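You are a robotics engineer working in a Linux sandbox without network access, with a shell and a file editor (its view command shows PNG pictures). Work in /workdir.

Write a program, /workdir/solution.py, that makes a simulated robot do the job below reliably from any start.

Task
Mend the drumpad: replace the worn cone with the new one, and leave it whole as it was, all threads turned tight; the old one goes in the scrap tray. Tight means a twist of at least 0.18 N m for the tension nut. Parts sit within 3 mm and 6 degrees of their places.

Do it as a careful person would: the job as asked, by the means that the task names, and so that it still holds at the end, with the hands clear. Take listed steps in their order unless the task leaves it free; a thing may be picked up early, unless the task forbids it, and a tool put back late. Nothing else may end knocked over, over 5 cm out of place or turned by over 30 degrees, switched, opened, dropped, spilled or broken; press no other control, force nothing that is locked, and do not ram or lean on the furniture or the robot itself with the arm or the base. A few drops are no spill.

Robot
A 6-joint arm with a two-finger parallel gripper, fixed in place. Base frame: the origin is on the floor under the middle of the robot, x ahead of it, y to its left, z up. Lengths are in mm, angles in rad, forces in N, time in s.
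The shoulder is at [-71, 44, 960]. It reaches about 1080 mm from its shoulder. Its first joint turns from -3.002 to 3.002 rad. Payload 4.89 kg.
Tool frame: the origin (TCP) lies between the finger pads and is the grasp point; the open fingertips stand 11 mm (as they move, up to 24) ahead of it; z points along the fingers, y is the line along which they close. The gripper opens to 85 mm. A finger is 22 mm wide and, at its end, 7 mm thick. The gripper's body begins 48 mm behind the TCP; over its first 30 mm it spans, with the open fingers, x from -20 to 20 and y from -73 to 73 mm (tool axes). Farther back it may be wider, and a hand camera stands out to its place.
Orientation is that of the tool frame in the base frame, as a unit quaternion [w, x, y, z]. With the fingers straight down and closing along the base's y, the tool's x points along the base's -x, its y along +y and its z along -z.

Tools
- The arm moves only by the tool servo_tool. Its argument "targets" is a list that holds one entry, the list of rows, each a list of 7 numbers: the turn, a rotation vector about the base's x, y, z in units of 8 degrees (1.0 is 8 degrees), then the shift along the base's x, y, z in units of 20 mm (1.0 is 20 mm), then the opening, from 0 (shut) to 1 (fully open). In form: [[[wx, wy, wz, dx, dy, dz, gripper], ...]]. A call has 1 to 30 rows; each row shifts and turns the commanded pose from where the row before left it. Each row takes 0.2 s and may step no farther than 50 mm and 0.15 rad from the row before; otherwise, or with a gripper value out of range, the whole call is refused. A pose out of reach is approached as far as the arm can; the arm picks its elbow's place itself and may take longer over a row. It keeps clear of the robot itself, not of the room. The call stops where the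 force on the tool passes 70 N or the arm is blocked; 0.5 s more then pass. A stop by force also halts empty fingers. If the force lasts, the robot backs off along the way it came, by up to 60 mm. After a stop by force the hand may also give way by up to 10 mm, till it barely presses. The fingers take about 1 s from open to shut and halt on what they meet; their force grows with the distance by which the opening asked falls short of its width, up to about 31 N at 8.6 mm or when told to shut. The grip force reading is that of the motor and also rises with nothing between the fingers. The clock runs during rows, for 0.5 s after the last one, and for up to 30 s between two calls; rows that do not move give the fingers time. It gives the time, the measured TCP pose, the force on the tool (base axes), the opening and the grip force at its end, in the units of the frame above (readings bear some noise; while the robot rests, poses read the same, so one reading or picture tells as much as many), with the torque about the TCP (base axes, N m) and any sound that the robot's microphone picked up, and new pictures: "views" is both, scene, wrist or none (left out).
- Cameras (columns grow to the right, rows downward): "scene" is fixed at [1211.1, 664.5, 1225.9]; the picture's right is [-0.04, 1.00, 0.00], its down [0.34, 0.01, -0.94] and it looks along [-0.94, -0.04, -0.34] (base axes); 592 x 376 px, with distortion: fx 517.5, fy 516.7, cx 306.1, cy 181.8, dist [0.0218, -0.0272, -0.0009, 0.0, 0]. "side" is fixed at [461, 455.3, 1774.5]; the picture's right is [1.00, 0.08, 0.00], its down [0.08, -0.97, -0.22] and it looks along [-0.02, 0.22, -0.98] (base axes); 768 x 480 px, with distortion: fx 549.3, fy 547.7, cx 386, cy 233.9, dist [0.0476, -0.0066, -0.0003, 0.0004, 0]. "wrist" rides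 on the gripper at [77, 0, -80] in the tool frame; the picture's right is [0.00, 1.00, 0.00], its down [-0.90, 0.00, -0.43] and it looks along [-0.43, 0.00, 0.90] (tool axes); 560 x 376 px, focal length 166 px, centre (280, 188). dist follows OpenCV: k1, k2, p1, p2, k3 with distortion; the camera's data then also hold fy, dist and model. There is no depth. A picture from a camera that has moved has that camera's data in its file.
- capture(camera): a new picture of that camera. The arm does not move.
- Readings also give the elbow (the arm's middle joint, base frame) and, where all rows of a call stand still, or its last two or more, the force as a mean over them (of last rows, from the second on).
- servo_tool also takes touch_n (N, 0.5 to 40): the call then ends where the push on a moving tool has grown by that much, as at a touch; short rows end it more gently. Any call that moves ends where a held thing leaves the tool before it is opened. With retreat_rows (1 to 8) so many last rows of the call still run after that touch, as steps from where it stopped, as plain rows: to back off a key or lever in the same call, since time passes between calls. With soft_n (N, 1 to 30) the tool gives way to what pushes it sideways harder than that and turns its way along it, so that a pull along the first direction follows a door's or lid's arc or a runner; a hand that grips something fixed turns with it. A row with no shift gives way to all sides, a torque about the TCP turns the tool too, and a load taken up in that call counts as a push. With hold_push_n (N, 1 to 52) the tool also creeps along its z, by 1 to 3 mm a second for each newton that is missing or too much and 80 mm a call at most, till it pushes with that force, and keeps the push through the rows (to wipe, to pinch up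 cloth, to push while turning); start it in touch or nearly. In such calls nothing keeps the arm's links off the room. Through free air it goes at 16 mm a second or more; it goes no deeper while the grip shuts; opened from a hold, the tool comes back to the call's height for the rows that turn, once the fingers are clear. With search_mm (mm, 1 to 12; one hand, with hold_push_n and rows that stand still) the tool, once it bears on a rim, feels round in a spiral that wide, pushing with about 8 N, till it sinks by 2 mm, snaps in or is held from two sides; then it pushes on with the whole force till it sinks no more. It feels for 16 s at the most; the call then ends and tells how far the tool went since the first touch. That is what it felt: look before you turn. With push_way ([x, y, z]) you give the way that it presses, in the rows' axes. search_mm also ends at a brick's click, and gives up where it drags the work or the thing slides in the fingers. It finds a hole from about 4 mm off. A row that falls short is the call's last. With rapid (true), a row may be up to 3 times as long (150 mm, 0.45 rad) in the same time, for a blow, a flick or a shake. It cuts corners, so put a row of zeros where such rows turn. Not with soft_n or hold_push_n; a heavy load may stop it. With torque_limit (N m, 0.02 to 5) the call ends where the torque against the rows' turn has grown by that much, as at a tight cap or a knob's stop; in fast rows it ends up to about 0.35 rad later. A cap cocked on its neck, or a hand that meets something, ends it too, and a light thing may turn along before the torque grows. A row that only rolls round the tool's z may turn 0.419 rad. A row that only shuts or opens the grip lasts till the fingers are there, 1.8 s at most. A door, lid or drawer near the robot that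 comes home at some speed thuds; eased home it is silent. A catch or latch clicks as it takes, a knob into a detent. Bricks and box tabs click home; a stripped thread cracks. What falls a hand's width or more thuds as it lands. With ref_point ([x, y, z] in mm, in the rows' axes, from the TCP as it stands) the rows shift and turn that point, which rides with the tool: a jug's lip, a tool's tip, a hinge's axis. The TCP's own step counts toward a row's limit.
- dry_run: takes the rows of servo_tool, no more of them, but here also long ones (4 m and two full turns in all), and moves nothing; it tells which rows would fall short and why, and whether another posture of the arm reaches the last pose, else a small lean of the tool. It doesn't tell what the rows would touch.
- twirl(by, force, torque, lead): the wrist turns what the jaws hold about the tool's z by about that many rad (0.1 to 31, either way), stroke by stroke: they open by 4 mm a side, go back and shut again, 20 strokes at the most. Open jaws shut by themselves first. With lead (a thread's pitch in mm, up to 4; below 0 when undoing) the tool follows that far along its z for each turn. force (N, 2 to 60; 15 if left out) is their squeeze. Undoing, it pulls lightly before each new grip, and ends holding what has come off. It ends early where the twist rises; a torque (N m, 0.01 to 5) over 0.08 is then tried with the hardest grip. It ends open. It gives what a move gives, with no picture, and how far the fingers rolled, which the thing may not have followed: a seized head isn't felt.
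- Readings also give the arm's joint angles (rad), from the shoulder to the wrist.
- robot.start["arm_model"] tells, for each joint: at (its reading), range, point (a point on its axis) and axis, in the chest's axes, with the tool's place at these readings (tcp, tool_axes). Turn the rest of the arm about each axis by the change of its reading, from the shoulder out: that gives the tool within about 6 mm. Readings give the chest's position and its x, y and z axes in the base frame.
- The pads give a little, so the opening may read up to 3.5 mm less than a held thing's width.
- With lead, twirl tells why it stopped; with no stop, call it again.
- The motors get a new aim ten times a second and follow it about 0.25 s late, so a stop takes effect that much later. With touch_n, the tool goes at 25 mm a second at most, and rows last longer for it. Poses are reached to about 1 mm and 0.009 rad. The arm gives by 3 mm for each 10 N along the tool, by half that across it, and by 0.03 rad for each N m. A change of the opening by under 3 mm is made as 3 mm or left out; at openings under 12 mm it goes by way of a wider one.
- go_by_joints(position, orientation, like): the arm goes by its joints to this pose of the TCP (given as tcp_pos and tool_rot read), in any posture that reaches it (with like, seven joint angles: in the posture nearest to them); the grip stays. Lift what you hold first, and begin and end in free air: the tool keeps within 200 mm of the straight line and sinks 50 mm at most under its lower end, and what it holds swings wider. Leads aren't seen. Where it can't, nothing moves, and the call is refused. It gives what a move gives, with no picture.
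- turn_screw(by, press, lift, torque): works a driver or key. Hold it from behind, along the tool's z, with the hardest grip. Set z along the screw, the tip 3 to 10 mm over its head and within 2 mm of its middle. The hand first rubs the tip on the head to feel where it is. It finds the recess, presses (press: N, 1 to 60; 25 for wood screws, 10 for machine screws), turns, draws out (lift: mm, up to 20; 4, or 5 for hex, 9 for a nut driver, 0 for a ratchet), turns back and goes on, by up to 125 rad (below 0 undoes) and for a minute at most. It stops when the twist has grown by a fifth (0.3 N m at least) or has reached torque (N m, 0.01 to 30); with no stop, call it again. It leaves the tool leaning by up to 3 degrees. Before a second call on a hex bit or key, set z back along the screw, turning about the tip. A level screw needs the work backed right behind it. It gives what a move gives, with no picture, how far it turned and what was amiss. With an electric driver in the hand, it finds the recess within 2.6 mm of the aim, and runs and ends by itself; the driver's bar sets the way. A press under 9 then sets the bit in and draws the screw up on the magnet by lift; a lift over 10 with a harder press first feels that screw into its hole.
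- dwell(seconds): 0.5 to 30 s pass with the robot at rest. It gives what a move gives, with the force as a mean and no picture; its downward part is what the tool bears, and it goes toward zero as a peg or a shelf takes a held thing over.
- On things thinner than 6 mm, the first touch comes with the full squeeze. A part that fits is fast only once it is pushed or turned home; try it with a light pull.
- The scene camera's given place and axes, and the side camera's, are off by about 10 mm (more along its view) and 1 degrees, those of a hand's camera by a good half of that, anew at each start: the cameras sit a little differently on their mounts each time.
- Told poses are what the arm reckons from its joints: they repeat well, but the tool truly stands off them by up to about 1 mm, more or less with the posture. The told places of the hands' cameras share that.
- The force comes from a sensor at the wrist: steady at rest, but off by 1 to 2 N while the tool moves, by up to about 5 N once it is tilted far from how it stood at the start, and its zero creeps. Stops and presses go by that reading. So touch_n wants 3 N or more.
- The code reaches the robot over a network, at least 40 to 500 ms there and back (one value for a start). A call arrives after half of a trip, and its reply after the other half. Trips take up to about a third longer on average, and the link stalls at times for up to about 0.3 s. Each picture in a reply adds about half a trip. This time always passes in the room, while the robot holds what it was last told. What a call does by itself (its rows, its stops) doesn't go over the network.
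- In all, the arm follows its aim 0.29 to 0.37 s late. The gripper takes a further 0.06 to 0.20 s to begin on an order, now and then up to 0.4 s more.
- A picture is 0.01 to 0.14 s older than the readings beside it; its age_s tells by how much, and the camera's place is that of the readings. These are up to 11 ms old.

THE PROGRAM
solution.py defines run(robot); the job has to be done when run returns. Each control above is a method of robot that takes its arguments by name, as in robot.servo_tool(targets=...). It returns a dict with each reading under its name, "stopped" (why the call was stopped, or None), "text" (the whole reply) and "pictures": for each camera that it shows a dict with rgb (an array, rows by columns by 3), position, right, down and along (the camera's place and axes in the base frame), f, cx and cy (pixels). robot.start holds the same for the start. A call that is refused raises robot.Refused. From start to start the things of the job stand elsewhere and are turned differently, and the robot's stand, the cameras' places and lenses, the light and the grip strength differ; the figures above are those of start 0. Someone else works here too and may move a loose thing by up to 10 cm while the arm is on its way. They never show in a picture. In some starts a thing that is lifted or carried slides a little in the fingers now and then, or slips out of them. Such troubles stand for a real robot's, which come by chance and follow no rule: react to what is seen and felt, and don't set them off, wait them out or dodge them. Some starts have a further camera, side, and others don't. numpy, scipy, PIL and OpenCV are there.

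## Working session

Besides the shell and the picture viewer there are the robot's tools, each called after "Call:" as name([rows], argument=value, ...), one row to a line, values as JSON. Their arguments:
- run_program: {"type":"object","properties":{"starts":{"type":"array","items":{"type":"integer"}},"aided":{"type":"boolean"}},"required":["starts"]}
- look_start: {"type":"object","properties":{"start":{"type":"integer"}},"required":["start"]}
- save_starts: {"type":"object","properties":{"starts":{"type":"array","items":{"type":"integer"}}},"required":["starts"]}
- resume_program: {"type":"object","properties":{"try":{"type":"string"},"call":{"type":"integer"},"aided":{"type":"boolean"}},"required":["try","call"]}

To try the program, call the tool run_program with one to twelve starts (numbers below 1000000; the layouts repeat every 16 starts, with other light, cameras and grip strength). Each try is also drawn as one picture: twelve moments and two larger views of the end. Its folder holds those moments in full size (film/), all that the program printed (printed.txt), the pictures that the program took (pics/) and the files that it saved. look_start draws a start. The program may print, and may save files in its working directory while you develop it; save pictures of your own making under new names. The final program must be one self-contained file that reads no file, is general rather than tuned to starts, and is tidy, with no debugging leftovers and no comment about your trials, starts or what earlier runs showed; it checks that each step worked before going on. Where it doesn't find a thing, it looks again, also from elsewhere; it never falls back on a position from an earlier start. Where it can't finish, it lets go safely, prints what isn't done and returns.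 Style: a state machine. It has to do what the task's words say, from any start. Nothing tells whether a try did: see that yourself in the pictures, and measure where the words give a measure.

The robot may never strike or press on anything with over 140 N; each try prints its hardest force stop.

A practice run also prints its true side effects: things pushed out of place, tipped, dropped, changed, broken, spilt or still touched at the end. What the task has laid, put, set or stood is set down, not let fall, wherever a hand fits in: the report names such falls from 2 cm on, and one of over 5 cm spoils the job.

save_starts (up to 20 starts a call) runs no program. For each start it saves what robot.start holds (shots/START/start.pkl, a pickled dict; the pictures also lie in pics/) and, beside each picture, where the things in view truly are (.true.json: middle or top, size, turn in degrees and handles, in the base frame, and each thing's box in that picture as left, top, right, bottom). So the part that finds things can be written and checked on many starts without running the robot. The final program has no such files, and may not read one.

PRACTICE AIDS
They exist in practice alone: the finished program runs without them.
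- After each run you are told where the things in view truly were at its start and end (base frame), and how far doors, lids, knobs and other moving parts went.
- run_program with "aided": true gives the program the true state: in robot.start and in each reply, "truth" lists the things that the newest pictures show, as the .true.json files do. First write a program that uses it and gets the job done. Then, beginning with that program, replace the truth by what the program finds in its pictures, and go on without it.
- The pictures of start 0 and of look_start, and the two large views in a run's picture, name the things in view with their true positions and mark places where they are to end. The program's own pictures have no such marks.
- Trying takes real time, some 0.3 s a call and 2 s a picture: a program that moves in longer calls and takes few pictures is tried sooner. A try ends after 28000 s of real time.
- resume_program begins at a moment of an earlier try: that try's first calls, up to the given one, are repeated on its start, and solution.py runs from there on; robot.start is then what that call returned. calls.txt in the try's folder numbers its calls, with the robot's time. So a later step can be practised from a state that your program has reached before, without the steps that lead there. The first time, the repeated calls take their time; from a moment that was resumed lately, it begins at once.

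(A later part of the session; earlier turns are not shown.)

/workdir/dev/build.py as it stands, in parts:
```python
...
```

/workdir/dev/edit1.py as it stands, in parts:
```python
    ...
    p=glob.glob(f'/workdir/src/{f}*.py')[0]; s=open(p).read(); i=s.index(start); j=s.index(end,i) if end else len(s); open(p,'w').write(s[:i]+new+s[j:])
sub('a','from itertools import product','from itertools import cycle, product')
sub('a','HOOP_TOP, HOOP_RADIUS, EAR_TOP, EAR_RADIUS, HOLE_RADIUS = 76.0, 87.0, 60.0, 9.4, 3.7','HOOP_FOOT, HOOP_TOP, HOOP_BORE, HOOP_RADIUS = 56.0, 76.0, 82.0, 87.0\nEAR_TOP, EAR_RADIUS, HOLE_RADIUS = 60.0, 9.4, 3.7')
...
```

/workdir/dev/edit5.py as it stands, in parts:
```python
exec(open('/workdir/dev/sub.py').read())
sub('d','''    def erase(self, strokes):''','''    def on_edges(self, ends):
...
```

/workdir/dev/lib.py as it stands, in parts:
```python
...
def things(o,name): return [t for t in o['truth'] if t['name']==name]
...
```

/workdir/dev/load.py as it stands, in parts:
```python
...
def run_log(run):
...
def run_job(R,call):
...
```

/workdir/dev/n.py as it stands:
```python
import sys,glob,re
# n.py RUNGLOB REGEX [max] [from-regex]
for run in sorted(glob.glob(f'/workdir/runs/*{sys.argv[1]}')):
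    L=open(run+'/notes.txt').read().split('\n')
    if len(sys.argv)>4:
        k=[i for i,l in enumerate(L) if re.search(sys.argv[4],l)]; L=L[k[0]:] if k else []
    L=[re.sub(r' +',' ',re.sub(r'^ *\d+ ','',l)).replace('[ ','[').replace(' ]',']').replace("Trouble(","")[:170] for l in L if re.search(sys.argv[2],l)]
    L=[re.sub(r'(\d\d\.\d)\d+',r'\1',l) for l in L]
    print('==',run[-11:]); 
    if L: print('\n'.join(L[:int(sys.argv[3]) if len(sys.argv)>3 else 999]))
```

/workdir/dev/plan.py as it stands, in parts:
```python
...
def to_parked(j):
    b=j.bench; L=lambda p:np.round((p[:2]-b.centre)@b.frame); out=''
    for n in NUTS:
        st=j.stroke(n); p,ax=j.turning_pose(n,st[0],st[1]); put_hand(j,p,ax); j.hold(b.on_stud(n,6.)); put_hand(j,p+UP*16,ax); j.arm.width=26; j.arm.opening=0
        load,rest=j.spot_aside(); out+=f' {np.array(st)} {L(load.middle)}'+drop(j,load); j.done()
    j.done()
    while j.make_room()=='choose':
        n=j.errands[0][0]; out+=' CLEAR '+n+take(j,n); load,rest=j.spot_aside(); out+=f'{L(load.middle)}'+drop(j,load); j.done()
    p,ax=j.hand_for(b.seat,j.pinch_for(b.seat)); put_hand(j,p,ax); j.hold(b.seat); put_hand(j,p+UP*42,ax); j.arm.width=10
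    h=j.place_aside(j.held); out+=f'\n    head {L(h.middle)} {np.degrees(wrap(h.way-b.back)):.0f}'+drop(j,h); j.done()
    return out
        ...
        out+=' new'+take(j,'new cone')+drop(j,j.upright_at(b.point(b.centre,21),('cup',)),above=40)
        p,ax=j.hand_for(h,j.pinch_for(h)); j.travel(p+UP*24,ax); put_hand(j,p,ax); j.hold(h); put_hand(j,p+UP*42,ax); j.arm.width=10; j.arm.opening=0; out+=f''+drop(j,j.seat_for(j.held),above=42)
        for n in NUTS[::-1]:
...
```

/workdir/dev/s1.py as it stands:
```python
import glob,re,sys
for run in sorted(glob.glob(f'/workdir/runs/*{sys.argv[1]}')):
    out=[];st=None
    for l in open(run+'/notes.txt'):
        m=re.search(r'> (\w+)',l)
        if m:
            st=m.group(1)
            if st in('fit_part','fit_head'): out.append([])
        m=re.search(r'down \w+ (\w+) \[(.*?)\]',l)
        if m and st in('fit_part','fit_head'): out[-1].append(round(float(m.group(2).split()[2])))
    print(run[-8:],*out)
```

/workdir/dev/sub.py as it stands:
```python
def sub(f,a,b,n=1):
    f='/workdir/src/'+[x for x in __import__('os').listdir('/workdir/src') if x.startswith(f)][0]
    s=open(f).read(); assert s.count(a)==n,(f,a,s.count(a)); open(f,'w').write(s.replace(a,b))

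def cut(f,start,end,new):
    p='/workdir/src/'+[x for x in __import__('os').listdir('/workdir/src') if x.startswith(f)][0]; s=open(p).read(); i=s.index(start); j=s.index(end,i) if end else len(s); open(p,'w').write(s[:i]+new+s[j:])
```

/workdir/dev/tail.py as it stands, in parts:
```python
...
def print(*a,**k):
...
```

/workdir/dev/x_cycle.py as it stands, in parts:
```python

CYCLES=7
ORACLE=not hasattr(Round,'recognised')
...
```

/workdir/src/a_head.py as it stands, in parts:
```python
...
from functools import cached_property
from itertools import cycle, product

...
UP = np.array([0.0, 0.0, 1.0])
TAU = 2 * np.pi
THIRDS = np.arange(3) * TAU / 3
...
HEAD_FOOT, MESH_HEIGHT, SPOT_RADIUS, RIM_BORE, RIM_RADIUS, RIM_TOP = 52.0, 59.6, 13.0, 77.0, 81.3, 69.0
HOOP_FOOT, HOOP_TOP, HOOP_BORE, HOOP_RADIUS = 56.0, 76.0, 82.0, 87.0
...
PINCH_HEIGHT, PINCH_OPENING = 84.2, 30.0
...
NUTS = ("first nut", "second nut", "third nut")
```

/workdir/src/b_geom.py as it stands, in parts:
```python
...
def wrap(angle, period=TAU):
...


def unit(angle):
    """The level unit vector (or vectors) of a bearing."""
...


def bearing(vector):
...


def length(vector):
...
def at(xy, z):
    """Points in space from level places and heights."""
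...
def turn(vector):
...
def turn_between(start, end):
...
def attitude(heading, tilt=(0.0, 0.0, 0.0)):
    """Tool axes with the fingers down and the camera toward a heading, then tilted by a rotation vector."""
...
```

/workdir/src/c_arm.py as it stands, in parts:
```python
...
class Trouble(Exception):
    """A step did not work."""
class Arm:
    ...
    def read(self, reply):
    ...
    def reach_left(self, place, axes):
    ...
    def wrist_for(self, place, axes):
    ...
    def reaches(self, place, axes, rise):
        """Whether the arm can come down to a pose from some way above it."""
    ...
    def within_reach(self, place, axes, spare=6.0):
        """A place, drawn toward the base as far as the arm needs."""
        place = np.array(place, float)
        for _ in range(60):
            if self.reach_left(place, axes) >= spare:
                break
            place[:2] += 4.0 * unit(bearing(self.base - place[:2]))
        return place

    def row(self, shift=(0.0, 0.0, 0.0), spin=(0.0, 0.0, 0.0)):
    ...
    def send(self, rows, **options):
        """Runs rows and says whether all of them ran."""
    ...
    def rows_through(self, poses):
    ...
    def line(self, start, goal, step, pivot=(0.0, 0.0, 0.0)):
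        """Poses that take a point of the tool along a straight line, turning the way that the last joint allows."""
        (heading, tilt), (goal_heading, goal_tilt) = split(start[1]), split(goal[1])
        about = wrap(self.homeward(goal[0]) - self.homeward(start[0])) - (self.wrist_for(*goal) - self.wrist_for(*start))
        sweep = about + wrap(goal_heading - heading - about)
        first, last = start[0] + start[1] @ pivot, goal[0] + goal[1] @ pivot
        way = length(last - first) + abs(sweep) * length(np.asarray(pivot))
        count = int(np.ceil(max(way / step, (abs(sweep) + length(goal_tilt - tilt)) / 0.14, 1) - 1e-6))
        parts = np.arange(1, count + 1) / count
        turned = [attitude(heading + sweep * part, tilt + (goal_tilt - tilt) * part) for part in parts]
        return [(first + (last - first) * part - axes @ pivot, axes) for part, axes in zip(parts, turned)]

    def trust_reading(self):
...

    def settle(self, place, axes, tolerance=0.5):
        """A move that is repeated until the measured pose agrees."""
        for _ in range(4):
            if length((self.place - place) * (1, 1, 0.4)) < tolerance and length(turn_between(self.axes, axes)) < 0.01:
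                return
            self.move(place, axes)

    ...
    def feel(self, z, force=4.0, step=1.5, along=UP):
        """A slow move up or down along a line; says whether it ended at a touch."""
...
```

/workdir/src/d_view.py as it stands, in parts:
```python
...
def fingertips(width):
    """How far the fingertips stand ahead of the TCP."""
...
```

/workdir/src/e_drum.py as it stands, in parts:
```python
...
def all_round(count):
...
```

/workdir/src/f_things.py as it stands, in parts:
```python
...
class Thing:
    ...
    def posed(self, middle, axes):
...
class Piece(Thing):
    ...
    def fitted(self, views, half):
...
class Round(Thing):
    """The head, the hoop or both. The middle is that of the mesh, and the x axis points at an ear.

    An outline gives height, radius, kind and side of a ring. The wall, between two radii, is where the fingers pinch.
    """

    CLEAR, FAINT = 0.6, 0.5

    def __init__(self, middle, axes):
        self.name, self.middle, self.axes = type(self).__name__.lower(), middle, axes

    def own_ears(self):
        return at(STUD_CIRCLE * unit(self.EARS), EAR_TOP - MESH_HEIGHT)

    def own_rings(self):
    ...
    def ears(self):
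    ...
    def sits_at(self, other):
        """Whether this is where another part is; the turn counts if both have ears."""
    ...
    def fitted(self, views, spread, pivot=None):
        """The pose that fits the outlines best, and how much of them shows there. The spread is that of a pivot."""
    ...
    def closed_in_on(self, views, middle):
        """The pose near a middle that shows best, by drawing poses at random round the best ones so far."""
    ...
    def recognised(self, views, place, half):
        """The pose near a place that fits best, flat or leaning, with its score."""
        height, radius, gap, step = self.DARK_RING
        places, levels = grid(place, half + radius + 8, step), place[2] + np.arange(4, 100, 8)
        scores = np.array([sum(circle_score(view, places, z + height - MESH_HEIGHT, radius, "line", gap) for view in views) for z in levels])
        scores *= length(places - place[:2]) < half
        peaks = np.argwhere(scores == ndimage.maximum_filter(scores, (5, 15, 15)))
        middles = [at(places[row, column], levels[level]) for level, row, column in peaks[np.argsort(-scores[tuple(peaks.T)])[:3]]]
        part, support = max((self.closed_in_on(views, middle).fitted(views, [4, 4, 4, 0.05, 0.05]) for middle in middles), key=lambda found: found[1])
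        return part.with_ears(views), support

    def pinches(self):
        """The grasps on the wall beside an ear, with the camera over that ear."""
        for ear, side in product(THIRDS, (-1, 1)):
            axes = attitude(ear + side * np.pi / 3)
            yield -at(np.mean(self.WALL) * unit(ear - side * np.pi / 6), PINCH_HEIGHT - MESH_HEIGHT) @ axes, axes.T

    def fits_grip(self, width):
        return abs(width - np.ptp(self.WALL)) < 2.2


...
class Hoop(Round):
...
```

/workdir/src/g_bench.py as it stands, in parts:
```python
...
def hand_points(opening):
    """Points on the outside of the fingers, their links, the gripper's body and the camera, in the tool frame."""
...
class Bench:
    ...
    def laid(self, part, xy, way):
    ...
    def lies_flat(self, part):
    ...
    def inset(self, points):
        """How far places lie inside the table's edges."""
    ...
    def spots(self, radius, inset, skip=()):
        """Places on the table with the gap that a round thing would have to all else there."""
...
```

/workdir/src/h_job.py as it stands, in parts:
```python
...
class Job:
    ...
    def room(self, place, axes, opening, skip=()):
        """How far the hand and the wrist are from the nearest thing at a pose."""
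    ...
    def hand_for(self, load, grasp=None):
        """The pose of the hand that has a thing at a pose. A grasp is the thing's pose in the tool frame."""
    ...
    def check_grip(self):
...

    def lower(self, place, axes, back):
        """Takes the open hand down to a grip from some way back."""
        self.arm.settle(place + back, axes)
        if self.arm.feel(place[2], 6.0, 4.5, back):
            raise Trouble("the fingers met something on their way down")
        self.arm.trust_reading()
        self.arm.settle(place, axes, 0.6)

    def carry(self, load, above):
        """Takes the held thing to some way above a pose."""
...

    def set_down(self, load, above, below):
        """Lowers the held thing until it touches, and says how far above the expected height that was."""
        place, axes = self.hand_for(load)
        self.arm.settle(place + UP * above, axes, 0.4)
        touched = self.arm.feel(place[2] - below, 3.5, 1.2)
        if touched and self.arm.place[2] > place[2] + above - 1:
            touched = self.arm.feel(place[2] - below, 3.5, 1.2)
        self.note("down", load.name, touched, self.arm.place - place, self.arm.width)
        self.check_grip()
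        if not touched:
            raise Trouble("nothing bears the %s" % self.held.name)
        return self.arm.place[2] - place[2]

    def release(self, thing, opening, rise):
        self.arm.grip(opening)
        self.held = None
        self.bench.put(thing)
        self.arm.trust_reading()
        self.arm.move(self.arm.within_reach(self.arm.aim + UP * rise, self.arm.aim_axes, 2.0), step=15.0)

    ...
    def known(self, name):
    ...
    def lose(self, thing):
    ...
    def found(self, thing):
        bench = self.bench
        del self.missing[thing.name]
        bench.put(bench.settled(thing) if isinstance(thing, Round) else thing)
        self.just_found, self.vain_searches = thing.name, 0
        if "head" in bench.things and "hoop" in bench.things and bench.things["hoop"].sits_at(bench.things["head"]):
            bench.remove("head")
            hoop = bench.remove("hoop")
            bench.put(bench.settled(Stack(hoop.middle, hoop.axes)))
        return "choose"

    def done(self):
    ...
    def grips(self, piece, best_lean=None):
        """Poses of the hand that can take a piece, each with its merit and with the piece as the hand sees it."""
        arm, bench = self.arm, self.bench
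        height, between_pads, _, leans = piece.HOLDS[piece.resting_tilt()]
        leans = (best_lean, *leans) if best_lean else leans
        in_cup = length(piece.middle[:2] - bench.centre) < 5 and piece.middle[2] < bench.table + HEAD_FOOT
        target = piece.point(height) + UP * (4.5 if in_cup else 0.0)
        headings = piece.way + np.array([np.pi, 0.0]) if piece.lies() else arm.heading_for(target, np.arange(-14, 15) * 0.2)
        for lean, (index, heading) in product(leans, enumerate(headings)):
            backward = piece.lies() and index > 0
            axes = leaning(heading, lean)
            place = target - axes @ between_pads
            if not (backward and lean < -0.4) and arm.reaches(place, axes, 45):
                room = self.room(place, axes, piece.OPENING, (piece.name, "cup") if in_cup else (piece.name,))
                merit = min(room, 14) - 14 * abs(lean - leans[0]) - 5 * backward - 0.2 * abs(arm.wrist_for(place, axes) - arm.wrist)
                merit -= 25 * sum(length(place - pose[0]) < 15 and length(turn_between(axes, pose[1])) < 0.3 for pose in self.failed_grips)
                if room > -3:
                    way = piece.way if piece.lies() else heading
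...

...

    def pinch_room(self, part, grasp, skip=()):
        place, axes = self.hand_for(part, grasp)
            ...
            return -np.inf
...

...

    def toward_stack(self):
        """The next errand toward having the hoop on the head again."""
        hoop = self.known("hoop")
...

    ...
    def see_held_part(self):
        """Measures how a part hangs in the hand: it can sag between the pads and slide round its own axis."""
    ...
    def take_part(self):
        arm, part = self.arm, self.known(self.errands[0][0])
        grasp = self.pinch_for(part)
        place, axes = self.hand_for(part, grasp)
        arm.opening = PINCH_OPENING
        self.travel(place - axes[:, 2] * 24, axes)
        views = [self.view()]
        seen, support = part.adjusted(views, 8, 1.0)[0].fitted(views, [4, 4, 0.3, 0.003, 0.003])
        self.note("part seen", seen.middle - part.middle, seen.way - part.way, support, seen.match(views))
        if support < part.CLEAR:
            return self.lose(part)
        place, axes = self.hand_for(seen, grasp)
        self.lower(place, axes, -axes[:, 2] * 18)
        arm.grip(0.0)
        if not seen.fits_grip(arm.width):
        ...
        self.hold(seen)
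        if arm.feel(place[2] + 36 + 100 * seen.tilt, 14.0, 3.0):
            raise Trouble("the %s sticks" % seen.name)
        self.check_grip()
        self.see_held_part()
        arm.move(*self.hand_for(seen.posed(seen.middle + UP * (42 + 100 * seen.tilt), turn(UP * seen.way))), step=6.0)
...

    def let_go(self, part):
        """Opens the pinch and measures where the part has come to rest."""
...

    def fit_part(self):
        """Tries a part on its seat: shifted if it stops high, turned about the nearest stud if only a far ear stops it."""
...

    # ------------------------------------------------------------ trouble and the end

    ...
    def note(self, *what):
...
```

```bash
cd /workdir; cp -r src src_v3; cat > dev/edit6.py <<'E'
exec(open('/workdir/dev/sub.py').read())
# the arm's lines stay within reach
sub('c','''        return [(first + (last - first) * part - axes @ pivot, axes) for part, axes in zip(parts, turned)]
''','''        places = [self.within_reach(first + (last - first) * part - axes @ pivot, axes, 1.0) for part, axes in zip(parts, turned)]
        return list(zip(places[:-1] + [goal[0]], turned))
''')
sub('c','''        for _ in range(60):
            if self.reach_left(place, axes) >= spare:
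                break
            place[:2] += 4.0 * unit(bearing(self.base - place[:2]))
        return place
''','''        for _ in range(20):
            if (lacking := spare - self.reach_left(place, axes)) <= 0:
                break
            place[:2] += (lacking + 0.5) * unit(bearing(self.base - place[:2]))
        return place
''')
cut('f','    def pinches(self):','    def fits_grip','''    def pinches(self):
        """The grasps on the wall, each with the angle by which the camera misses being over an ear."""
        for angle, side in product(all_round(24), (-1, 1)):
            axes = attitude(angle + side * np.pi / 2)
            offset = -at(np.mean(self.WALL) * unit(angle), PINCH_HEIGHT - MESH_HEIGHT) @ axes
            yield (offset, axes.T), abs(wrap(angle + side * np.pi / 6, TAU / 3))

''')
sub('f','CLEAR, FAINT = 0.6, 0.5','CLEAR, FAINT = 0.8, 0.5')
sub('f','''        part, support = max((self.closed_in_on(views, middle).fitted(views, [4, 4, 4, 0.05, 0.05]) for middle in middles), key=lambda found: found[1])
''','''        seeds = [self] + [self.closed_in_on(views, middle) for middle in middles]
        part, support = max((seed.fitted(views, [4, 4, 4, 0.05, 0.05]) for seed in seeds), key=lambda found: found[1])
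''')
sub('h','''        self.just_found, self.vain_searches = thing.name, 0
''','''        self.just_found, self.vain_searches = thing.name, 0
        if thing.name == "head" and "hoop" in self.missing:
            self.missing["hoop"] = Hoop(thing.middle, thing.axes)
''')
cut('h','    def set_down(self','    def release','''    def sink(self, z):
        """Lowers the held thing to a height of the hand; says whether it ended at a touch. A jolt at the outset is none."""
        start = self.arm.place[2]
        touched = self.arm.feel(z, 3.5, 1.2)
        if touched and self.arm.place[2] > start - 1:
            touched = self.arm.feel(z, 3.5, 1.2)
        self.check_grip()
        return touched

    def set_down(self, load, above, below):
        """Lowers the held thing until it touches, and says how far above the expected height that was."""
        place, axes = self.hand_for(load)
        self.arm.settle(place + UP * above, axes, 0.4)
        touched = self.sink(place[2] - below)
        self.note("down", load.name, touched, self.arm.place - place, self.arm.width)
        if not touched:
            raise Trouble("nothing bears the %s" % self.held.name)
        return self.arm.place[2] - place[2]

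''')
cut('h','    def pinch_room(self','    def toward_stack','''    def pinch_room(self, part, grasp, skip=(), rise=48.0):
        place, axes = self.hand_for(part, grasp)
        if abs(self.arm.wrist_for(place, axes)) > 2.7 or not self.arm.reaches(place, axes, rise):
            return -np.inf
        return self.room(place, axes, PINCH_OPENING, (part.name, *self.turns, *skip))

    def drum_seat(self, part, grasp):
        """The pose on the drum that suits a grasp best, the one from before if all do, and the merit of that."""
        seats = [part.posed(self.bench.seat.middle, turn(UP * third) @ self.bench.seat.axes) for third in THIRDS]
        merits = [min(self.pinch_room(seat, grasp, ("head", "hoop"), 60.0), 6) - 4 * (seat is not seats[0]) for seat in seats]
        return seats[np.argmax(merits)], max(merits)

    def pinch_for(self, part):
        """The grasp on a part, or None: the present one, or one with room where the part is and, if it can be, on the drum."""
        if part is self.held:
            return self.grasp
        options = [(-np.inf, None)]
        for grasp, off_ear in part.pinches():
            if (room := self.pinch_room(part, grasp)) > 0:
                pose = self.hand_for(part, grasp)
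                merit = min(room, 8) + max(self.drum_seat(part, grasp)[1], -10) - 16 * off_ear - 9 * self.failures(*pose)
                options.append((merit + self.arm.reach_left(*pose) / 100, grasp))
        return max(options, key=lambda option: option[0])[1]

    def turned_free(self, part, grasp, middle, skip, rise):
        """A level pose of a part at a place, turned so that the hand and the ears have room, or None."""
        for change in sorted(all_round(24) - np.pi, key=abs):
            pose = part.posed(middle, turn(UP * (self.bench.back + change)))
            if self.pinch_room(pose, grasp, skip, rise) > 12 and self.bench.gaps(pose.ears(), skip).min(initial=99) > 22:
                return pose
        return None

    def place_aside(self, part):
        """The pose in which a part is laid aside: at a free place, or else at one that small pieces can be cleared from."""
        bench, grasp = self.bench, self.pinch_for(part)
        if not grasp:
            raise Trouble("the hand has no room at the %s" % part.name)
        for skip in [(part.name,)] + [(part.name, "new cone", *NUTS)] * (part is not self.held):
            places, gaps = bench.spots(HOOP_RADIUS, 50, skip)
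            cost = length(places - bench.centre) / 15 - np.minimum(gaps, 25) - np.minimum(bench.inset(places), 105) / 4
            for xy in places[np.argsort(cost)]:
                if pose := self.turned_free(part, grasp, bench.laid(part, xy, 0.0).middle, skip, 120.0):
                    return pose
        raise Trouble("the table has no room for the %s" % part.name)

    def seat_for(self, part):
        """The pose in which a part is fitted: on the drum, but the hoop alone on the head. None if that can't be done."""
        bench, head, grasp = self.bench, self.known("head"), self.pinch_for(part)
        if not grasp:
            return None
        if part.name == "hoop" and not head.sits_at(bench.seat):
            return self.turned_free(part, grasp, head.middle, ("head", "hoop"), 60.0) if bench.lies_flat(head) else None
        seat, merit = self.drum_seat(part, grasp)
        return seat if merit > -4 else None

''')
sub('h','''        grasp = self.pinch_for(part)
        place, axes = self.hand_for(part, grasp)
        arm.opening = PINCH_OPENING
''','''        grasp = self.pinch_for(part)
        if not grasp:
            raise Trouble("the hand has no room at the %s" % part.name)
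        place, axes = self.hand_for(part, grasp)
        self.note("pinch", np.degrees(wrap(bearing(place - part.middle) - part.way)), self.pinch_room(part, grasp), self.drum_seat(part, grasp)[1], part.tilt)
        arm.opening = PINCH_OPENING
''')
sub('h','''        place, axes = self.hand_for(seen, grasp)
        self.lower(''','''        place, axes = self.hand_for(seen, grasp)
        self.failed_grips.append((place, axes))
        self.lower(''')
sub('h','''            raise Trouble("the %s sticks" % seen.name)
        self.check_grip()
''','''            print("The %s sticks and is taken anew." % seen.name)
            self.sink(place[2])
            return self.let_go(seen)
        self.failed_grips = []
        self.check_grip()
''')
sub('h','''                merit -= 25 * sum(length(place - pose[0]) < 15 and length(turn_between(axes, pose[1])) < 0.3 for pose in self.failed_grips)
''','''                merit -= 25 * self.failures(place, axes)
''')
sub('h','''    def lower(self, place''','''    def failures(self, place, axes):
        """How often a grip has failed near a pose since the last good one."""
        return sum(length(place - pose[0]) < 15 and length(turn_between(axes, pose[1])) < 0.3 for pose in self.failed_grips)

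    def lower(self, place''')
cut('h','    def fit_part(self):','    # ------------------------------------------------------------ trouble','''    def over_studs(self, seat):
        """Lowers a part onto its seat and says how far above it that ended.

        Just past the studs' tops the part swivels about its nearest ear, so that the far ears find their studs.
        """
        arm, (place, axes) = self.arm, self.hand_for(seat)
        arm.settle(place + UP * 27, axes, 0.4, 0.006)
        if not self.sink(place[2] + 17):
            pivot = min([*seat.ears(), seat.middle], key=lambda point: length(point - place))
            parts = np.arange(1, 25) / 24
            swivels = turn(UP * 0.024 * np.sin(2 * TAU * parts)[:, None])
            arm.send(arm.rows_through([(pivot + swivel @ (arm.aim - pivot) - UP * 6 * part, swivel @ arm.aim_axes)
                                       for part, swivel in zip(parts, swivels)]), touch_n=15)
            self.note("swivelled", arm.place - place, arm.stopped, arm.reply["wrist_force"], arm.reply["wrist_torque"])
            self.sink(place[2] - 8)
        self.note("down", seat.name, True, arm.place - place, arm.width)
        return arm.place[2] - place[2]

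    def fit_part(self):
        seat = self.seat_for(self.held)
        if not seat:
            raise Trouble("the hand has no room to fit the %s" % self.held.name)
        finger_on_rim = RIM_TOP - PINCH_HEIGHT + fingertips(0) if seat.name == "hoop" else 0.0
        for shift in ((0.0, 0.0), *(1.3 * unit(seat.way + THIRDS))):
            self.carry(seat, 42.0)
            self.see_held_part()
            if self.over_studs(seat.posed(seat.middle + at(shift, 0.0), seat.axes)) < finger_on_rim + 3:
                state = self.let_go(seat)
                return self.lose(self.known("head")) if seat.name == "hoop" else state
        raise Trouble("the %s does not go on" % seat.name)

''')
sub('c','def settle(self, place, axes, tolerance=0.5):','def settle(self, place, axes, tolerance=0.5, angle=0.01):')
sub('c','length(turn_between(self.axes, axes)) < 0.01:','length(turn_between(self.axes, axes)) < angle:')
sub('a','from itertools import cycle, product','from itertools import product')
E
python dev/edit6.py && sed -i 's/    h=j.place_aside(j.held); out+=/    out+=" room%.0f"%j.pinch_room(b.seat,j.grasp)+" ang%.0f"%np.degrees(wrap(bearing(p-b.seat.middle)-b.back)); h=j.place_aside(j.held); out+=/' dev/plan.py && sed -i "s/j.travel(p+UP\*24,ax); put_hand(j,p,ax); j.hold(h);/out+=' re%.0f'%np.degrees(wrap(bearing(p-h.middle)-h.way)); j.travel(p+UP*24,ax); put_hand(j,p,ax); j.hold(h);/" dev/plan.py && time python dev/plan.py | sed 's/\[[^]]*\] \[[^]]*\]^[0-9]* //g' | cut -c1-200
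```

```text
0: room3 ang90
    head [198. -99.] 0^130 worn[14 -0.00]^130 new[14 -0.00]^110 re90^130 [14 -0.00]^140 [14 -0.00]^140 [14 -0.00]^140 3.2s
1: room3 ang90
    head [ 160. -140.] 0^130 worn[14 -0.00]^110 new[9 -0.35]^110 re90^130 [10 0.28]^140 [14 -0.00]^140 [14 -0.00]^140 4.7s
2: room3 ang90
    head [191.  21.] 60^130 worn[14 -0.00]^110 new[14 -0.00]^110 re90^130 [14 -0.00]^140 [14 -0.00]^140 [14 -0.00]^140 2.3s
3: room3 ang90
    head [ 184. -127.] 0^130 worn[14 -0.00]^130 new[14 -0.00]^110 re90^130 [14 -0.00]^140 [14 -0.00]^140 [14 -0.00]^140 4.2s
4: room3 ang90
    head [212. -42.] 30^130 worn[14 -0.00]^110 new[14 -0.00]^110 re90^130 [14 -0.00]^140 [14 -0.00]^140 [14 -0.00]^140 2.4s
5: room3 ang90
    head [191.  21.] 60^130 worn[14 -0.00]^130 new[14 -0.00]^110 re90^130 [14 -0.00]^140 [14 -0.00]^140 [14 -0.00]^140 2.3s
6: room3 ang90
    head [191.  21.] 60^130 worn[14 -0.00]^130 new[14 -0.00]^110 re90^130 [14 -0.00]^140 [14 -0.00]^140 [14 -0.00]^140 2.3s
7: room3 ang90
    head [ 184. -127.] 0^130 worn[14 -0.00]^130 new[14 -0.00]^110 re90^130 [14 -0.00]^140 [14 -0.00]^140 [14 -0.00]^140 3.5s
8: room3 ang90
    head [191.  21.] -45^130 worn[14 -0.00]^130 new[14 -0.00]^110 re90^130 [14 -0.00]^140 [14 -0.00]^140 [14 -0.00]^140 2.2s
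9: room3 ang90
    head [198. -99.] 0^130 worn[14 -0.00]^130 new[14 -0.00]^110 re90^130 [14 -0.00]^140 [14 -0.00]^140 [14 -0.00]^140 3.2s
10: CLEAR new cone[14 -0.00][  21. -163.]^80 room3 ang90
    head [ 177. -134.] 15^130 worn[14 -0.00]^130 new[14 -0.00]^110 re90^130 [14 0.28]^140 [14 -0.00]^140 [13 0.20]^140 6.3s
11: room3 ang90
    head [191.  21.] 60^130 worn[14 -0.00]^110 new[14 -0.00]^110 re90^130 [14 -0.00]^140 [14 -0.00]^140 [14 -0.00]^140 2.3s
12: room3 ang90
    head [ 184. -127.] 0^130 worn[14 -0.00]^130 new[14 -0.00]^110 re90^130 [14 -0.00]^140 [14 -0.00]^140 [14 -0.00]^140 4.0s
13: room3 ang90
    head [198.   0.] 45^130 worn[14 -0.00]^110 new[12 -0.00]^110 re90^130 [14 -0.00]^140 [14 -0.00]^140 [12 -0.00]^140 2.2s
14: room3 ang90
    head [ 200. -140.] 0^130 worn[14 -0.00]^130 new[3 0.22]^120 re90^130 [14 -0.00]^140 [14 -0.00]^140 [14 -0.00]^140 3.7s
15: room3 ang90
    head [200.   0.] 45^130 worn[14 -0.00]^130 new[13 -0.00]^110 re90^130 [14 -0.00]^140 [14 -0.00]^140 [14 -0.00]^140 2.4s
real	0m51.704s
user	0m51.492s
sys	0m0.368s
```

```bash
cd /workdir; cat > dev/edit7.py <<'E'
exec(open('/workdir/dev/sub.py').read())
cut('h','    def drum_seat(self','    def turned_free','''    def drum_seat(self, part, grasp):
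        """The pose on the drum at which a grasp has room, the one from before if it has, or None."""
        seats = (part.posed(self.bench.seat.middle, turn(UP * third) @ self.bench.seat.axes) for third in THIRDS)
        return next((seat for seat in seats if self.pinch_room(seat, grasp, ("head", "hoop"), 60.0) > 1), None)

    def pinch_for(self, part):
        """The grasp on a part, or None: the present one, or one with room where the part is and, if it can be, on the drum."""
        if part is self.held:
            return self.grasp
        options = [(-np.inf, None)]
        for grasp, off_ear in part.pinches():
            if (room := self.pinch_room(part, grasp)) > 1:
                pose, seat = self.hand_for(part, grasp), self.drum_seat(part, grasp)
                flaws = 16 * off_ear + 9 * self.failures(*pose) + (2 * abs(wrap(seat.way - self.bench.back)) if seat else 14)
                options.append((min(room, 8) + self.arm.reach_left(*pose) / 100 - flaws, grasp))
        return max(options, key=lambda option: option[0])[1]

''')
sub('h','''        seat, merit = self.drum_seat(part, grasp)
        return seat if merit > -4 else None
''','''        return self.drum_seat(part, grasp)
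''')
sub('h','self.drum_seat(part, grasp)[1], part.tilt)','bool(self.drum_seat(part, grasp)), part.tilt)')
E
python dev/edit7.py; cat > dev/q.py <<'E'
exec(open('/workdir/dev/load.py').read())
R=run_log('019_start117'); j=run_job(R,139); o=R[2][141][2]; j.arm.read(o); b=j.bench; st=b.things['stack']
p,ax=j.arm.place,j.arm.axes
print('hand at',(p[:2]-b.centre)@b.frame,'stack',(st.middle[:2]-b.centre)@b.frame, 'dist to drum',length(p[:2]-b.centre))
for z in (780.3,772.2):
    pts=at(p,z)+hand_points(30)@ax.T
    for n in b.posts:
        if n!='stack':
            g=b.gaps(pts,[m for m in b.posts if m!=n]); 
            if g.min()<15: print(z,n,g.min(),hand_points(30)[g.argmin()],(pts[g.argmin(),:2]-b.centre)@b.frame,pts[g.argmin(),2]-b.table)
g=j.pinch_for(st); print(np.degrees(wrap(bearing(j.hand_for(st,g)[0]-st.middle)-st.way)),j.pinch_room(st,g), (j.hand_for(st,g)[0][:2]-b.centre)@b.frame)
E
python dev/q.py
```

```text
hand at [112.02  -1.9 ] stack [189.87  22.26] dist to drum 112.03805685497423
780.3 shell -1.1598793051033933 [  0.   -39.   -16.76] [ 74.53 -12.81] 56.65198856931761
772.2 shell -1.1598793051033933 [  0.   -39.   -16.76] [ 74.53 -12.81] 48.5519885693177
90.0 37.88577269855724 [130.96  79.29]
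```

```bash
cd /workdir; sed -i 's/^CYCLES=7/CYCLES=5/' dev/x_cycle.py; python dev/build.py +dev/x_cycle.py && python -c "import ast;ast.parse(open('solution.py').read())"; python dev/plan.py | grep -c TROUBLE
```

```text
0
```

Call:
run_program(starts=[120,121,122,123,124,125,126,127,128,129,130,131], aided=true)

```text
start 120: the program ran to its end; ended at 1961 s after 789 calls; force stops 0; side effects: none; picture: runs/020_start120/film.png
truly, at the start (base frame, mm): new cone middle [296.0, 629.0, 758.0], turned 159.0 degrees; mesh head middle [435.0, 646.0, 800.0], turned 45.0 degrees; drum hoop middle [427.0, 654.0, 806.0], turned 45.0 degrees; tension nut middle [365.0, 717.0, 817.0], turned 45.0 degrees; tension nut middle [410.0, 550.0, 817.0], turned 45.0 degrees; tension nut middle [532.0, 672.0, 817.0], turned 45.0 degrees; scrap tray top [404.0, 473.0, 744.0], turned -104.0 degrees
truly, at the end (base frame, mm): new cone middle [296.0, 629.0, 758.0], turned 159.0 degrees; mesh head middle [516.0, 740.0, 787.0], turned 11.0 degrees; drum hoop middle [513.0, 753.0, 787.0], turned 17.0 degrees; tension nut middle [316.0, 556.0, 757.0], turned 170.0 degrees; tension nut middle [296.0, 486.0, 757.0], turned 169.0 degrees; tension nut middle [585.0, 637.0, 757.0], turned 147.0 degrees; worn cone middle [435.0, 646.0, 779.0], turned 45.0 degrees; scrap tray top [404.0, 473.0, 744.0], turned -104.0 degrees; scrap tray middle [404.0, 473.0, 755.0], turned -104.0 degrees; leaflet middle [221.0, 794.0, 873.0], turned 44.0 degrees
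Not done: stack: fit part

start 121: the program ran to its end; ended at 800 s after 379 calls; force stops 0; side effects: none; picture: runs/020_start121/film.png
truly, at the start (base frame, mm): new cone middle [245.0, 582.0, 758.0], turned -89.0 degrees; mesh head middle [435.0, 717.0, 800.0], turned 45.0 degrees; drum hoop middle [427.0, 725.0, 806.0], turned 45.0 degrees; tension nut middle [365.0, 788.0, 817.0], turned 45.0 degrees; tension nut middle [410.0, 620.0, 817.0], turned 45.0 degrees; tension nut middle [532.0, 743.0, 817.0], turned 45.0 degrees; scrap tray top [374.0, 482.0, 744.0], turned 40.0 degrees; scrap tray middle [374.0, 482.0, 755.0], turned 40.0 degrees
truly, at the end (base frame, mm): new cone middle [245.0, 582.0, 758.0], turned -89.0 degrees; mesh head middle [435.0, 716.0, 800.0], turned 37.0 degrees; drum hoop middle [427.0, 725.0, 806.0], turned 45.0 degrees; tension nut middle [295.0, 727.0, 757.0], turned 148.0 degrees; tension nut middle [446.0, 565.0, 757.0], turned 87.0 degrees; tension nut middle [586.0, 637.0, 757.0], turned 163.0 degrees; scrap tray top [374.0, 482.0, 744.0], turned 40.0 degrees; scrap tray middle [374.0, 482.0, 755.0], turned 40.0 degrees; leaflet middle [199.0, 861.0, 873.0], turned 40.0 degrees
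The drumpad is mended.

start 122: the program ran to its end; ended at 1395 s after 522 calls; force stops 0; side effects: none; picture: runs/020_start122/film.png
truly, at the start (base frame, mm): new cone middle [483.0, 805.0, 758.0], turned 89.0 degrees; mesh head middle [330.0, 823.0, 800.0], turned 45.0 degrees; drum hoop middle [322.0, 831.0, 806.0], turned 45.0 degrees; tension nut middle [259.0, 894.0, 817.0], turned 45.0 degrees; tension nut middle [304.0, 726.0, 817.0], turned 45.0 degrees; tension nut middle [426.0, 849.0, 817.0], turned 45.0 degrees; scrap tray top [266.0, 615.0, 744.0], turned 26.0 degrees
truly, at the end (base frame, mm): new cone middle [429.0, 694.0, 758.0], turned 68.0 degrees; mesh head middle [330.0, 823.0, 800.0], turned 174.0 degrees; drum hoop middle [321.0, 832.0, 806.0], turned 45.0 degrees; tension nut middle [189.0, 784.0, 757.0], turned -51.0 degrees; tension nut middle [359.0, 674.0, 757.0], turned 79.0 degrees; tension nut middle [230.0, 724.0, 757.0], turned 58.0 degrees; scrap tray top [266.0, 615.0, 744.0], turned 26.0 degrees; scrap tray middle [266.0, 615.0, 755.0], turned 26.0 degrees; leaflet middle [185.0, 1013.0, 873.0], turned 44.0 degrees
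The drumpad is mended.

start 123: the program ran to its end; ended at 2207 s after 965 calls; force stops 0; side effects: none; picture: runs/020_start123/film.png
truly, at the start (base frame, mm): new cone middle [183.0, 721.0, 758.0], turned -37.0 degrees; mesh head middle [294.0, 717.0, 800.0], turned 45.0 degrees; drum hoop middle [286.0, 725.0, 806.0], turned 45.0 degrees; tension nut middle [223.0, 788.0, 817.0], turned 45.0 degrees; tension nut middle [268.0, 620.0, 817.0], turned 45.0 degrees; tension nut middle [391.0, 743.0, 817.0], turned 45.0 degrees; scrap tray top [182.0, 571.0, 744.0], turned -146.0 degrees
truly, at the end (base frame, mm): new cone middle [183.0, 721.0, 758.0], turned -37.0 degrees; mesh head middle [374.0, 810.0, 788.0], turned 78.0 degrees; drum hoop middle [365.0, 819.0, 791.0], turned 59.0 degrees; tension nut middle [124.0, 677.0, 757.0], turned 172.0 degrees; tension nut middle [303.0, 567.0, 757.0], turned 76.0 degrees; tension nut middle [444.0, 708.0, 757.0], turned 136.0 degrees; worn cone middle [294.0, 717.0, 779.0], turned 45.0 degrees; scrap tray top [182.0, 571.0, 744.0], turned -146.0 degrees; scrap tray middle [182.0, 571.0, 755.0], turned -146.0 degrees; leaflet middle [58.0, 836.0, 873.0], turned 46.0 degrees
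The head is nowhere to be seen.
Not done: stack: fit part

start 124: the program ran to its end; ended at 816 s after 376 calls; force stops 0; side effects: none; picture: runs/020_start124/film.png
truly, at the start (base frame, mm): new cone middle [175.0, 701.0, 758.0], turned 121.0 degrees; mesh head middle [365.0, 788.0, 800.0], turned 45.0 degrees; drum hoop middle [357.0, 796.0, 806.0], turned 45.0 degrees; tension nut middle [294.0, 858.0, 817.0], turned 45.0 degrees; tension nut middle [339.0, 691.0, 817.0], turned 45.0 degrees; tension nut middle [461.0, 814.0, 817.0], turned 45.0 degrees; scrap tray top [296.0, 611.0, 744.0], turned -36.0 degrees; scrap tray middle [296.0, 611.0, 755.0], turned -36.0 degrees
truly, at the end (base frame, mm): new cone middle [175.0, 701.0, 758.0], turned 121.0 degrees; mesh head middle [365.0, 787.0, 800.0], turned 43.0 degrees; drum hoop middle [357.0, 796.0, 806.0], turned 45.0 degrees; tension nut middle [225.0, 808.0, 757.0], turned 136.0 degrees; tension nut middle [245.0, 718.0, 757.0], turned -177.0 degrees; tension nut middle [415.0, 638.0, 757.0], turned 99.0 degrees; scrap tray top [296.0, 611.0, 744.0], turned -36.0 degrees; scrap tray middle [296.0, 611.0, 755.0], turned -36.0 degrees; leaflet middle [180.0, 986.0, 873.0], turned 42.0 degrees
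The drumpad is mended.

start 125: the program ran to its end; ended at 1841 s after 793 calls; force stops 0; side effects: none; picture: runs/020_start125/film.png
truly, at the start (base frame, mm): new cone middle [428.0, 538.0, 758.0], turned 43.0 degrees; mesh head middle [400.0, 682.0, 800.0], turned 45.0 degrees; drum hoop middle [392.0, 690.0, 806.0], turned 45.0 degrees; tension nut middle [330.0, 752.0, 817.0], turned 45.0 degrees; tension nut middle [374.0, 585.0, 817.0], turned 45.0 degrees; tension nut middle [497.0, 708.0, 817.0], turned 45.0 degrees; scrap tray top [267.0, 567.0, 744.0], turned 63.0 degrees
truly, at the end (base frame, mm): new cone middle [428.0, 538.0, 758.0], turned 43.0 degrees; mesh head middle [492.0, 777.0, 786.0], turned 75.0 degrees; drum hoop middle [483.0, 784.0, 791.0], turned 71.0 degrees; tension nut middle [270.0, 672.0, 757.0], turned 148.0 degrees; tension nut middle [360.0, 512.0, 757.0], turned 171.0 degrees; tension nut middle [550.0, 671.0, 757.0], turned 148.0 degrees; worn cone middle [400.0, 682.0, 779.0], turned 45.0 degrees; scrap tray top [267.0, 567.0, 744.0], turned 63.0 degrees; scrap tray middle [267.0, 567.0, 755.0], turned 63.0 degrees; leaflet middle [185.0, 784.0, 873.0], turned 45.0 degrees
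Not done: stack: fit part

start 126: the program ran to its end; ended at 815 s after 411 calls; force stops 0; side effects: none; picture: runs/020_start126/film.png
truly, at the start (base frame, mm): new cone middle [320.0, -908.0, 758.0], turned 7.0 degrees; mesh head middle [349.0, -765.0, 800.0], turned -90.0 degrees; drum hoop middle [361.0, -765.0, 806.0], turned -90.0 degrees; tension nut middle [449.0, -765.0, 817.0], turned -90.0 degrees; tension nut middle [299.0, -678.0, 817.0], turned -90.0 degrees; tension nut middle [299.0, -851.0, 817.0], turned -90.0 degrees; scrap tray top [323.0, -595.0, 744.0], turned -104.0 degrees; scrap tray middle [323.0, -595.0, 755.0], turned -104.0 degrees; leaflet middle [590.0, -710.0, 873.0], turned -86.0 degrees
truly, at the end (base frame, mm): new cone middle [320.0, -908.0, 758.0], turned 7.0 degrees; mesh head middle [349.0, -764.0, 800.0], turned -90.0 degrees; drum hoop middle [361.0, -764.0, 806.0], turned -90.0 degrees; tension nut middle [430.0, -634.0, 757.0], turned 37.0 degrees; tension nut middle [229.0, -674.0, 757.0], turned -59.0 degrees; tension nut middle [199.0, -816.0, 757.0], turned 13.0 degrees; scrap tray top [323.0, -595.0, 744.0], turned -104.0 degrees; scrap tray middle [323.0, -595.0, 755.0], turned -104.0 degrees; leaflet middle [590.0, -710.0, 873.0], turned -86.0 degrees
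The drumpad is mended.

start 127: the program ran to its end; ended at 814 s after 415 calls; force stops 0; side effects: none; picture: runs/020_start127/film.png
truly, at the start (base frame, mm): new cone middle [700.0, 441.0, 758.0], turned -36.0 degrees; mesh head middle [765.0, 349.0, 800.0], turned 0.0 degrees; drum hoop middle [765.0, 360.0, 806.0], turned 0.0 degrees; tension nut middle [765.0, 449.0, 817.0], turned 0.0 degrees; tension nut middle [678.0, 299.0, 817.0], turned 0.0 degrees; tension nut middle [852.0, 299.0, 817.0], turned 0.0 degrees; scrap tray top [630.0, 249.0, 744.0], turned -66.0 degrees
truly, at the end (base frame, mm): new cone middle [700.0, 441.0, 758.0], turned -36.0 degrees; mesh head middle [764.0, 349.0, 800.0], turned 0.0 degrees; drum hoop middle [765.0, 361.0, 806.0], turned 0.0 degrees; tension nut middle [836.0, 469.0, 757.0], turned -9.0 degrees; tension nut middle [616.0, 359.0, 757.0], turned 139.0 degrees; tension nut middle [856.0, 229.0, 757.0], turned 91.0 degrees; scrap tray top [630.0, 249.0, 744.0], turned -66.0 degrees; scrap tray middle [630.0, 249.0, 755.0], turned -66.0 degrees; leaflet middle [686.0, 620.0, 873.0], turned 2.0 degrees
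The drumpad is mended.

start 128: the program ran to its end; ended at 978 s after 429 calls; force stops 0; side effects: none; picture: runs/020_start128/film.png
truly, at the start (base frame, mm): new cone middle [273.0, 581.0, 758.0], turned 146.0 degrees; mesh head middle [436.0, 717.0, 800.0], turned 45.0 degrees; drum hoop middle [428.0, 725.0, 806.0], turned 45.0 degrees; tension nut middle [365.0, 788.0, 817.0], turned 45.0 degrees; tension nut middle [410.0, 620.0, 817.0], turned 45.0 degrees; tension nut middle [532.0, 743.0, 817.0], turned 45.0 degrees; scrap tray top [411.0, 542.0, 744.0], turned 21.0 degrees; leaflet middle [252.0, 911.0, 873.0], turned 49.0 degrees
truly, at the end (base frame, mm): new cone middle [273.0, 581.0, 758.0], turned 146.0 degrees; mesh head middle [435.0, 717.0, 800.0], turned 44.0 degrees; drum hoop middle [428.0, 724.0, 806.0], turned 45.0 degrees; tension nut middle [296.0, 727.0, 757.0], turned 147.0 degrees; tension nut middle [325.0, 627.0, 757.0], turned 169.0 degrees; tension nut middle [406.0, 847.0, 757.0], turned 51.0 degrees; scrap tray top [411.0, 542.0, 744.0], turned 21.0 degrees; scrap tray middle [411.0, 542.0, 755.0], turned 21.0 degrees; leaflet middle [252.0, 911.0, 873.0], turned 49.0 degrees
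The drumpad is mended.

start 129: the program ran to its end; ended at 1970 s after 875 calls; force stops 0; side effects: none; picture: runs/020_start129/film.png
truly, at the start (base frame, mm): new cone middle [805.0, 384.0, 758.0], turned 97.0 degrees; mesh head middle [865.0, 299.0, 800.0], turned 0.0 degrees; drum hoop middle [865.0, 310.0, 806.0], turned 0.0 degrees; tension nut middle [865.0, 399.0, 817.0], turned 0.0 degrees; tension nut middle [778.0, 249.0, 817.0], turned 0.0 degrees; tension nut middle [952.0, 249.0, 817.0], turned 0.0 degrees; scrap tray top [707.0, 295.0, 744.0], turned -95.0 degrees
truly, at the end (base frame, mm): new cone middle [805.0, 384.0, 758.0], turned 97.0 degrees; mesh head middle [1075.0, 239.0, 748.0], turned -11.0 degrees; drum hoop middle [1065.0, 242.0, 754.0], turned 75.0 degrees; tension nut middle [736.0, 399.0, 757.0], turned 127.0 degrees; tension nut middle [775.0, 178.0, 757.0], turned 29.0 degrees; tension nut middle [955.0, 399.0, 757.0], turned 32.0 degrees; worn cone middle [865.0, 299.0, 779.0], turned 0.0 degrees; scrap tray top [707.0, 295.0, 744.0], turned -95.0 degrees; scrap tray middle [707.0, 295.0, 755.0], turned -95.0 degrees; leaflet middle [905.0, 562.0, 873.0], turned 2.0 degrees
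Not done: stack: fit part

start 130: the program ran to its end; ended at 1009 s after 453 calls; force stops 15, the hardest at 107 N; side effects: pad hoop is still touched; picture: runs/020_start130/film.png
truly, at the start (base frame, mm): new cone middle [531.0, 594.0, 758.0], turned -108.0 degrees; mesh head middle [400.0, 682.0, 800.0], turned 45.0 degrees; drum hoop middle [392.0, 690.0, 806.0], turned 45.0 degrees; tension nut middle [330.0, 752.0, 817.0], turned 45.0 degrees; tension nut middle [374.0, 585.0, 817.0], turned 45.0 degrees; tension nut middle [497.0, 708.0, 817.0], turned 45.0 degrees; scrap tray top [298.0, 585.0, 744.0], turned -55.0 degrees; scrap tray middle [298.0, 585.0, 755.0], turned -55.0 degrees
truly, at the end (base frame, mm): new cone middle [531.0, 594.0, 758.0], turned -108.0 degrees; mesh head middle [521.0, 803.0, 748.0], turned 85.0 degrees; drum hoop middle [328.0, 359.0, 799.0], turned -4.0 degrees; tension nut middle [260.0, 681.0, 757.0], turned 145.0 degrees; tension nut middle [410.0, 531.0, 757.0], turned 73.0 degrees; tension nut middle [550.0, 671.0, 757.0], turned 145.0 degrees; worn cone middle [400.0, 682.0, 779.0], turned 45.0 degrees; scrap tray top [298.0, 585.0, 744.0], turned -55.0 degrees; scrap tray middle [298.0, 585.0, 755.0], turned -55.0 degrees; leaflet middle [195.0, 833.0, 873.0], turned 45.0 degrees
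Not done: bench: take stock; hoop: park part; stack: fit part

start 131: the program ran to its end; ended at 905 s after 448 calls; force stops 0; side effects: none; picture: runs/020_start131/film.png
truly, at the start (base frame, mm): new cone middle [182.0, 789.0, 758.0], turned 122.0 degrees; mesh head middle [365.0, 788.0, 800.0], turned 45.0 degrees; drum hoop middle [357.0, 796.0, 806.0], turned 45.0 degrees; tension nut middle [294.0, 858.0, 817.0], turned 45.0 degrees; tension nut middle [339.0, 691.0, 817.0], turned 45.0 degrees; tension nut middle [461.0, 814.0, 817.0], turned 45.0 degrees; scrap tray top [276.0, 625.0, 744.0], turned 171.0 degrees
truly, at the end (base frame, mm): new cone middle [182.0, 789.0, 758.0], turned 122.0 degrees; mesh head middle [554.0, 824.0, 748.0], turned 59.0 degrees; drum hoop middle [545.0, 833.0, 788.0], turned 50.0 degrees; tension nut middle [235.0, 829.0, 757.0], turned 133.0 degrees; tension nut middle [395.0, 638.0, 757.0], turned 88.0 degrees; tension nut middle [485.0, 678.0, 757.0], turned 136.0 degrees; worn cone middle [365.0, 788.0, 779.0], turned 45.0 degrees; scrap tray top [276.0, 625.0, 744.0], turned 171.0 degrees; scrap tray middle [276.0, 625.0, 755.0], turned 171.0 degrees; leaflet middle [138.0, 952.0, 873.0], turned 48.0 degrees
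Not done: hoop: fit part; stack: fit part
```

```bash
cd /workdir; python dev/s1.py '020_*'; python dev/n.py '020_*' '!!|DROP' 5 | cut -c1-130
```

```text
start120 [0] [0] [0] [0] [0]
start121 [-1] [-1] [0] [-1] [-1] [0]
start122 [1] [1] [0] [8] [1] [] [8] [1]
start123 [4, 4, 1] [9] [8] [1] [1] [1] [1] [1]
start124 [0] [0] [0] [0] [0] [0]
start125 [1] [0] [0] [0] [1]
start126 [0] [0] [0] [0] [0] [19, 20, 1]
start127 [16, 19, 0] [18, 0] [0] [1] [16, 19, 0] [1]
start128 [-1] [-1] [0] [0] [-1] [0] [8]
start129 [-1] [0] [0] [-1] [0] [8] [5, 4, 20, 21]
start130 [0] [0] [0] [0] [0]
start131 [0] [0] [0] [0] [0] [25, 25, 22] [] [] [] [] [] [] [] [] [] [] [] [] [] [] [] []
== 20_start120
#330 DROP 0.349
#354 !! take_part 'the hand has no room at the stack')
#381 !! take_part 'the hand has no room at the stack')
#408 !! take_part 'the hand has no room at the stack')
#435 !! take_part 'the hand has no room at the stack')
== 20_start121
#329 DROP 0.287
== 20_start122
#333 !! park_part 'the head left the fingers')
#431 !! fit_part 'the head left the fingers')
#474 DROP 0.234
== 20_start123
#128 !! park_part 'the head left the fingers')
#174 !! take_part 'the head left the fingers')
#261 !! take_part 'the head left the fingers')
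#571 DROP 0.43
#611 !! take_part 'the hand has no room at the stack')
== 20_start124
#328 DROP 0.777
== 20_start125
#334 DROP 0.683
#358 !! take_part 'the hand has no room at the stack')
#385 !! take_part 'the hand has no room at the stack')
#412 !! take_part 'the hand has no room at the stack')
#439 !! take_part 'the hand has no room at the stack')
== 20_start126
#347 DROP 0.292
== 20_start127
#363 DROP 0.261
== 20_start128
#329 DROP 0.043
== 20_start129
#359 DROP 0.854
#455 !! fit_part 'the stack does not go on')
#467 !! take_part 'the hand has no room at the stack')
#494 !! take_part 'the hand has no room at the stack')
#521 !! take_part 'the hand has no room at the stack')
== 20_start130
#317 DROP 0.811
#346 !! take_part 'the grip on the hoop reads 10.8 mm')
#390 !! park_part 'a move ended early: out of reach')
#394 !! search 'a move ended early: stopped in row 4: the force on the tool passed its limit at 105 N (the readings are from after
#398 !! search 'a move ended early: stopped in row 3: the force on the tool passed its limit at 84 N (the readings are from after 
== 20_start131
#322 DROP 0.91
#380 !! fit_part 'the hoop is not clearly seen in the hand')
#384 !! fit_part 'the hoop is not clearly seen in the hand')
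#388 !! fit_part 'the hoop is not clearly seen in the hand')
#392 !! fit_part 'the hoop is not clearly seen in the hand')
```

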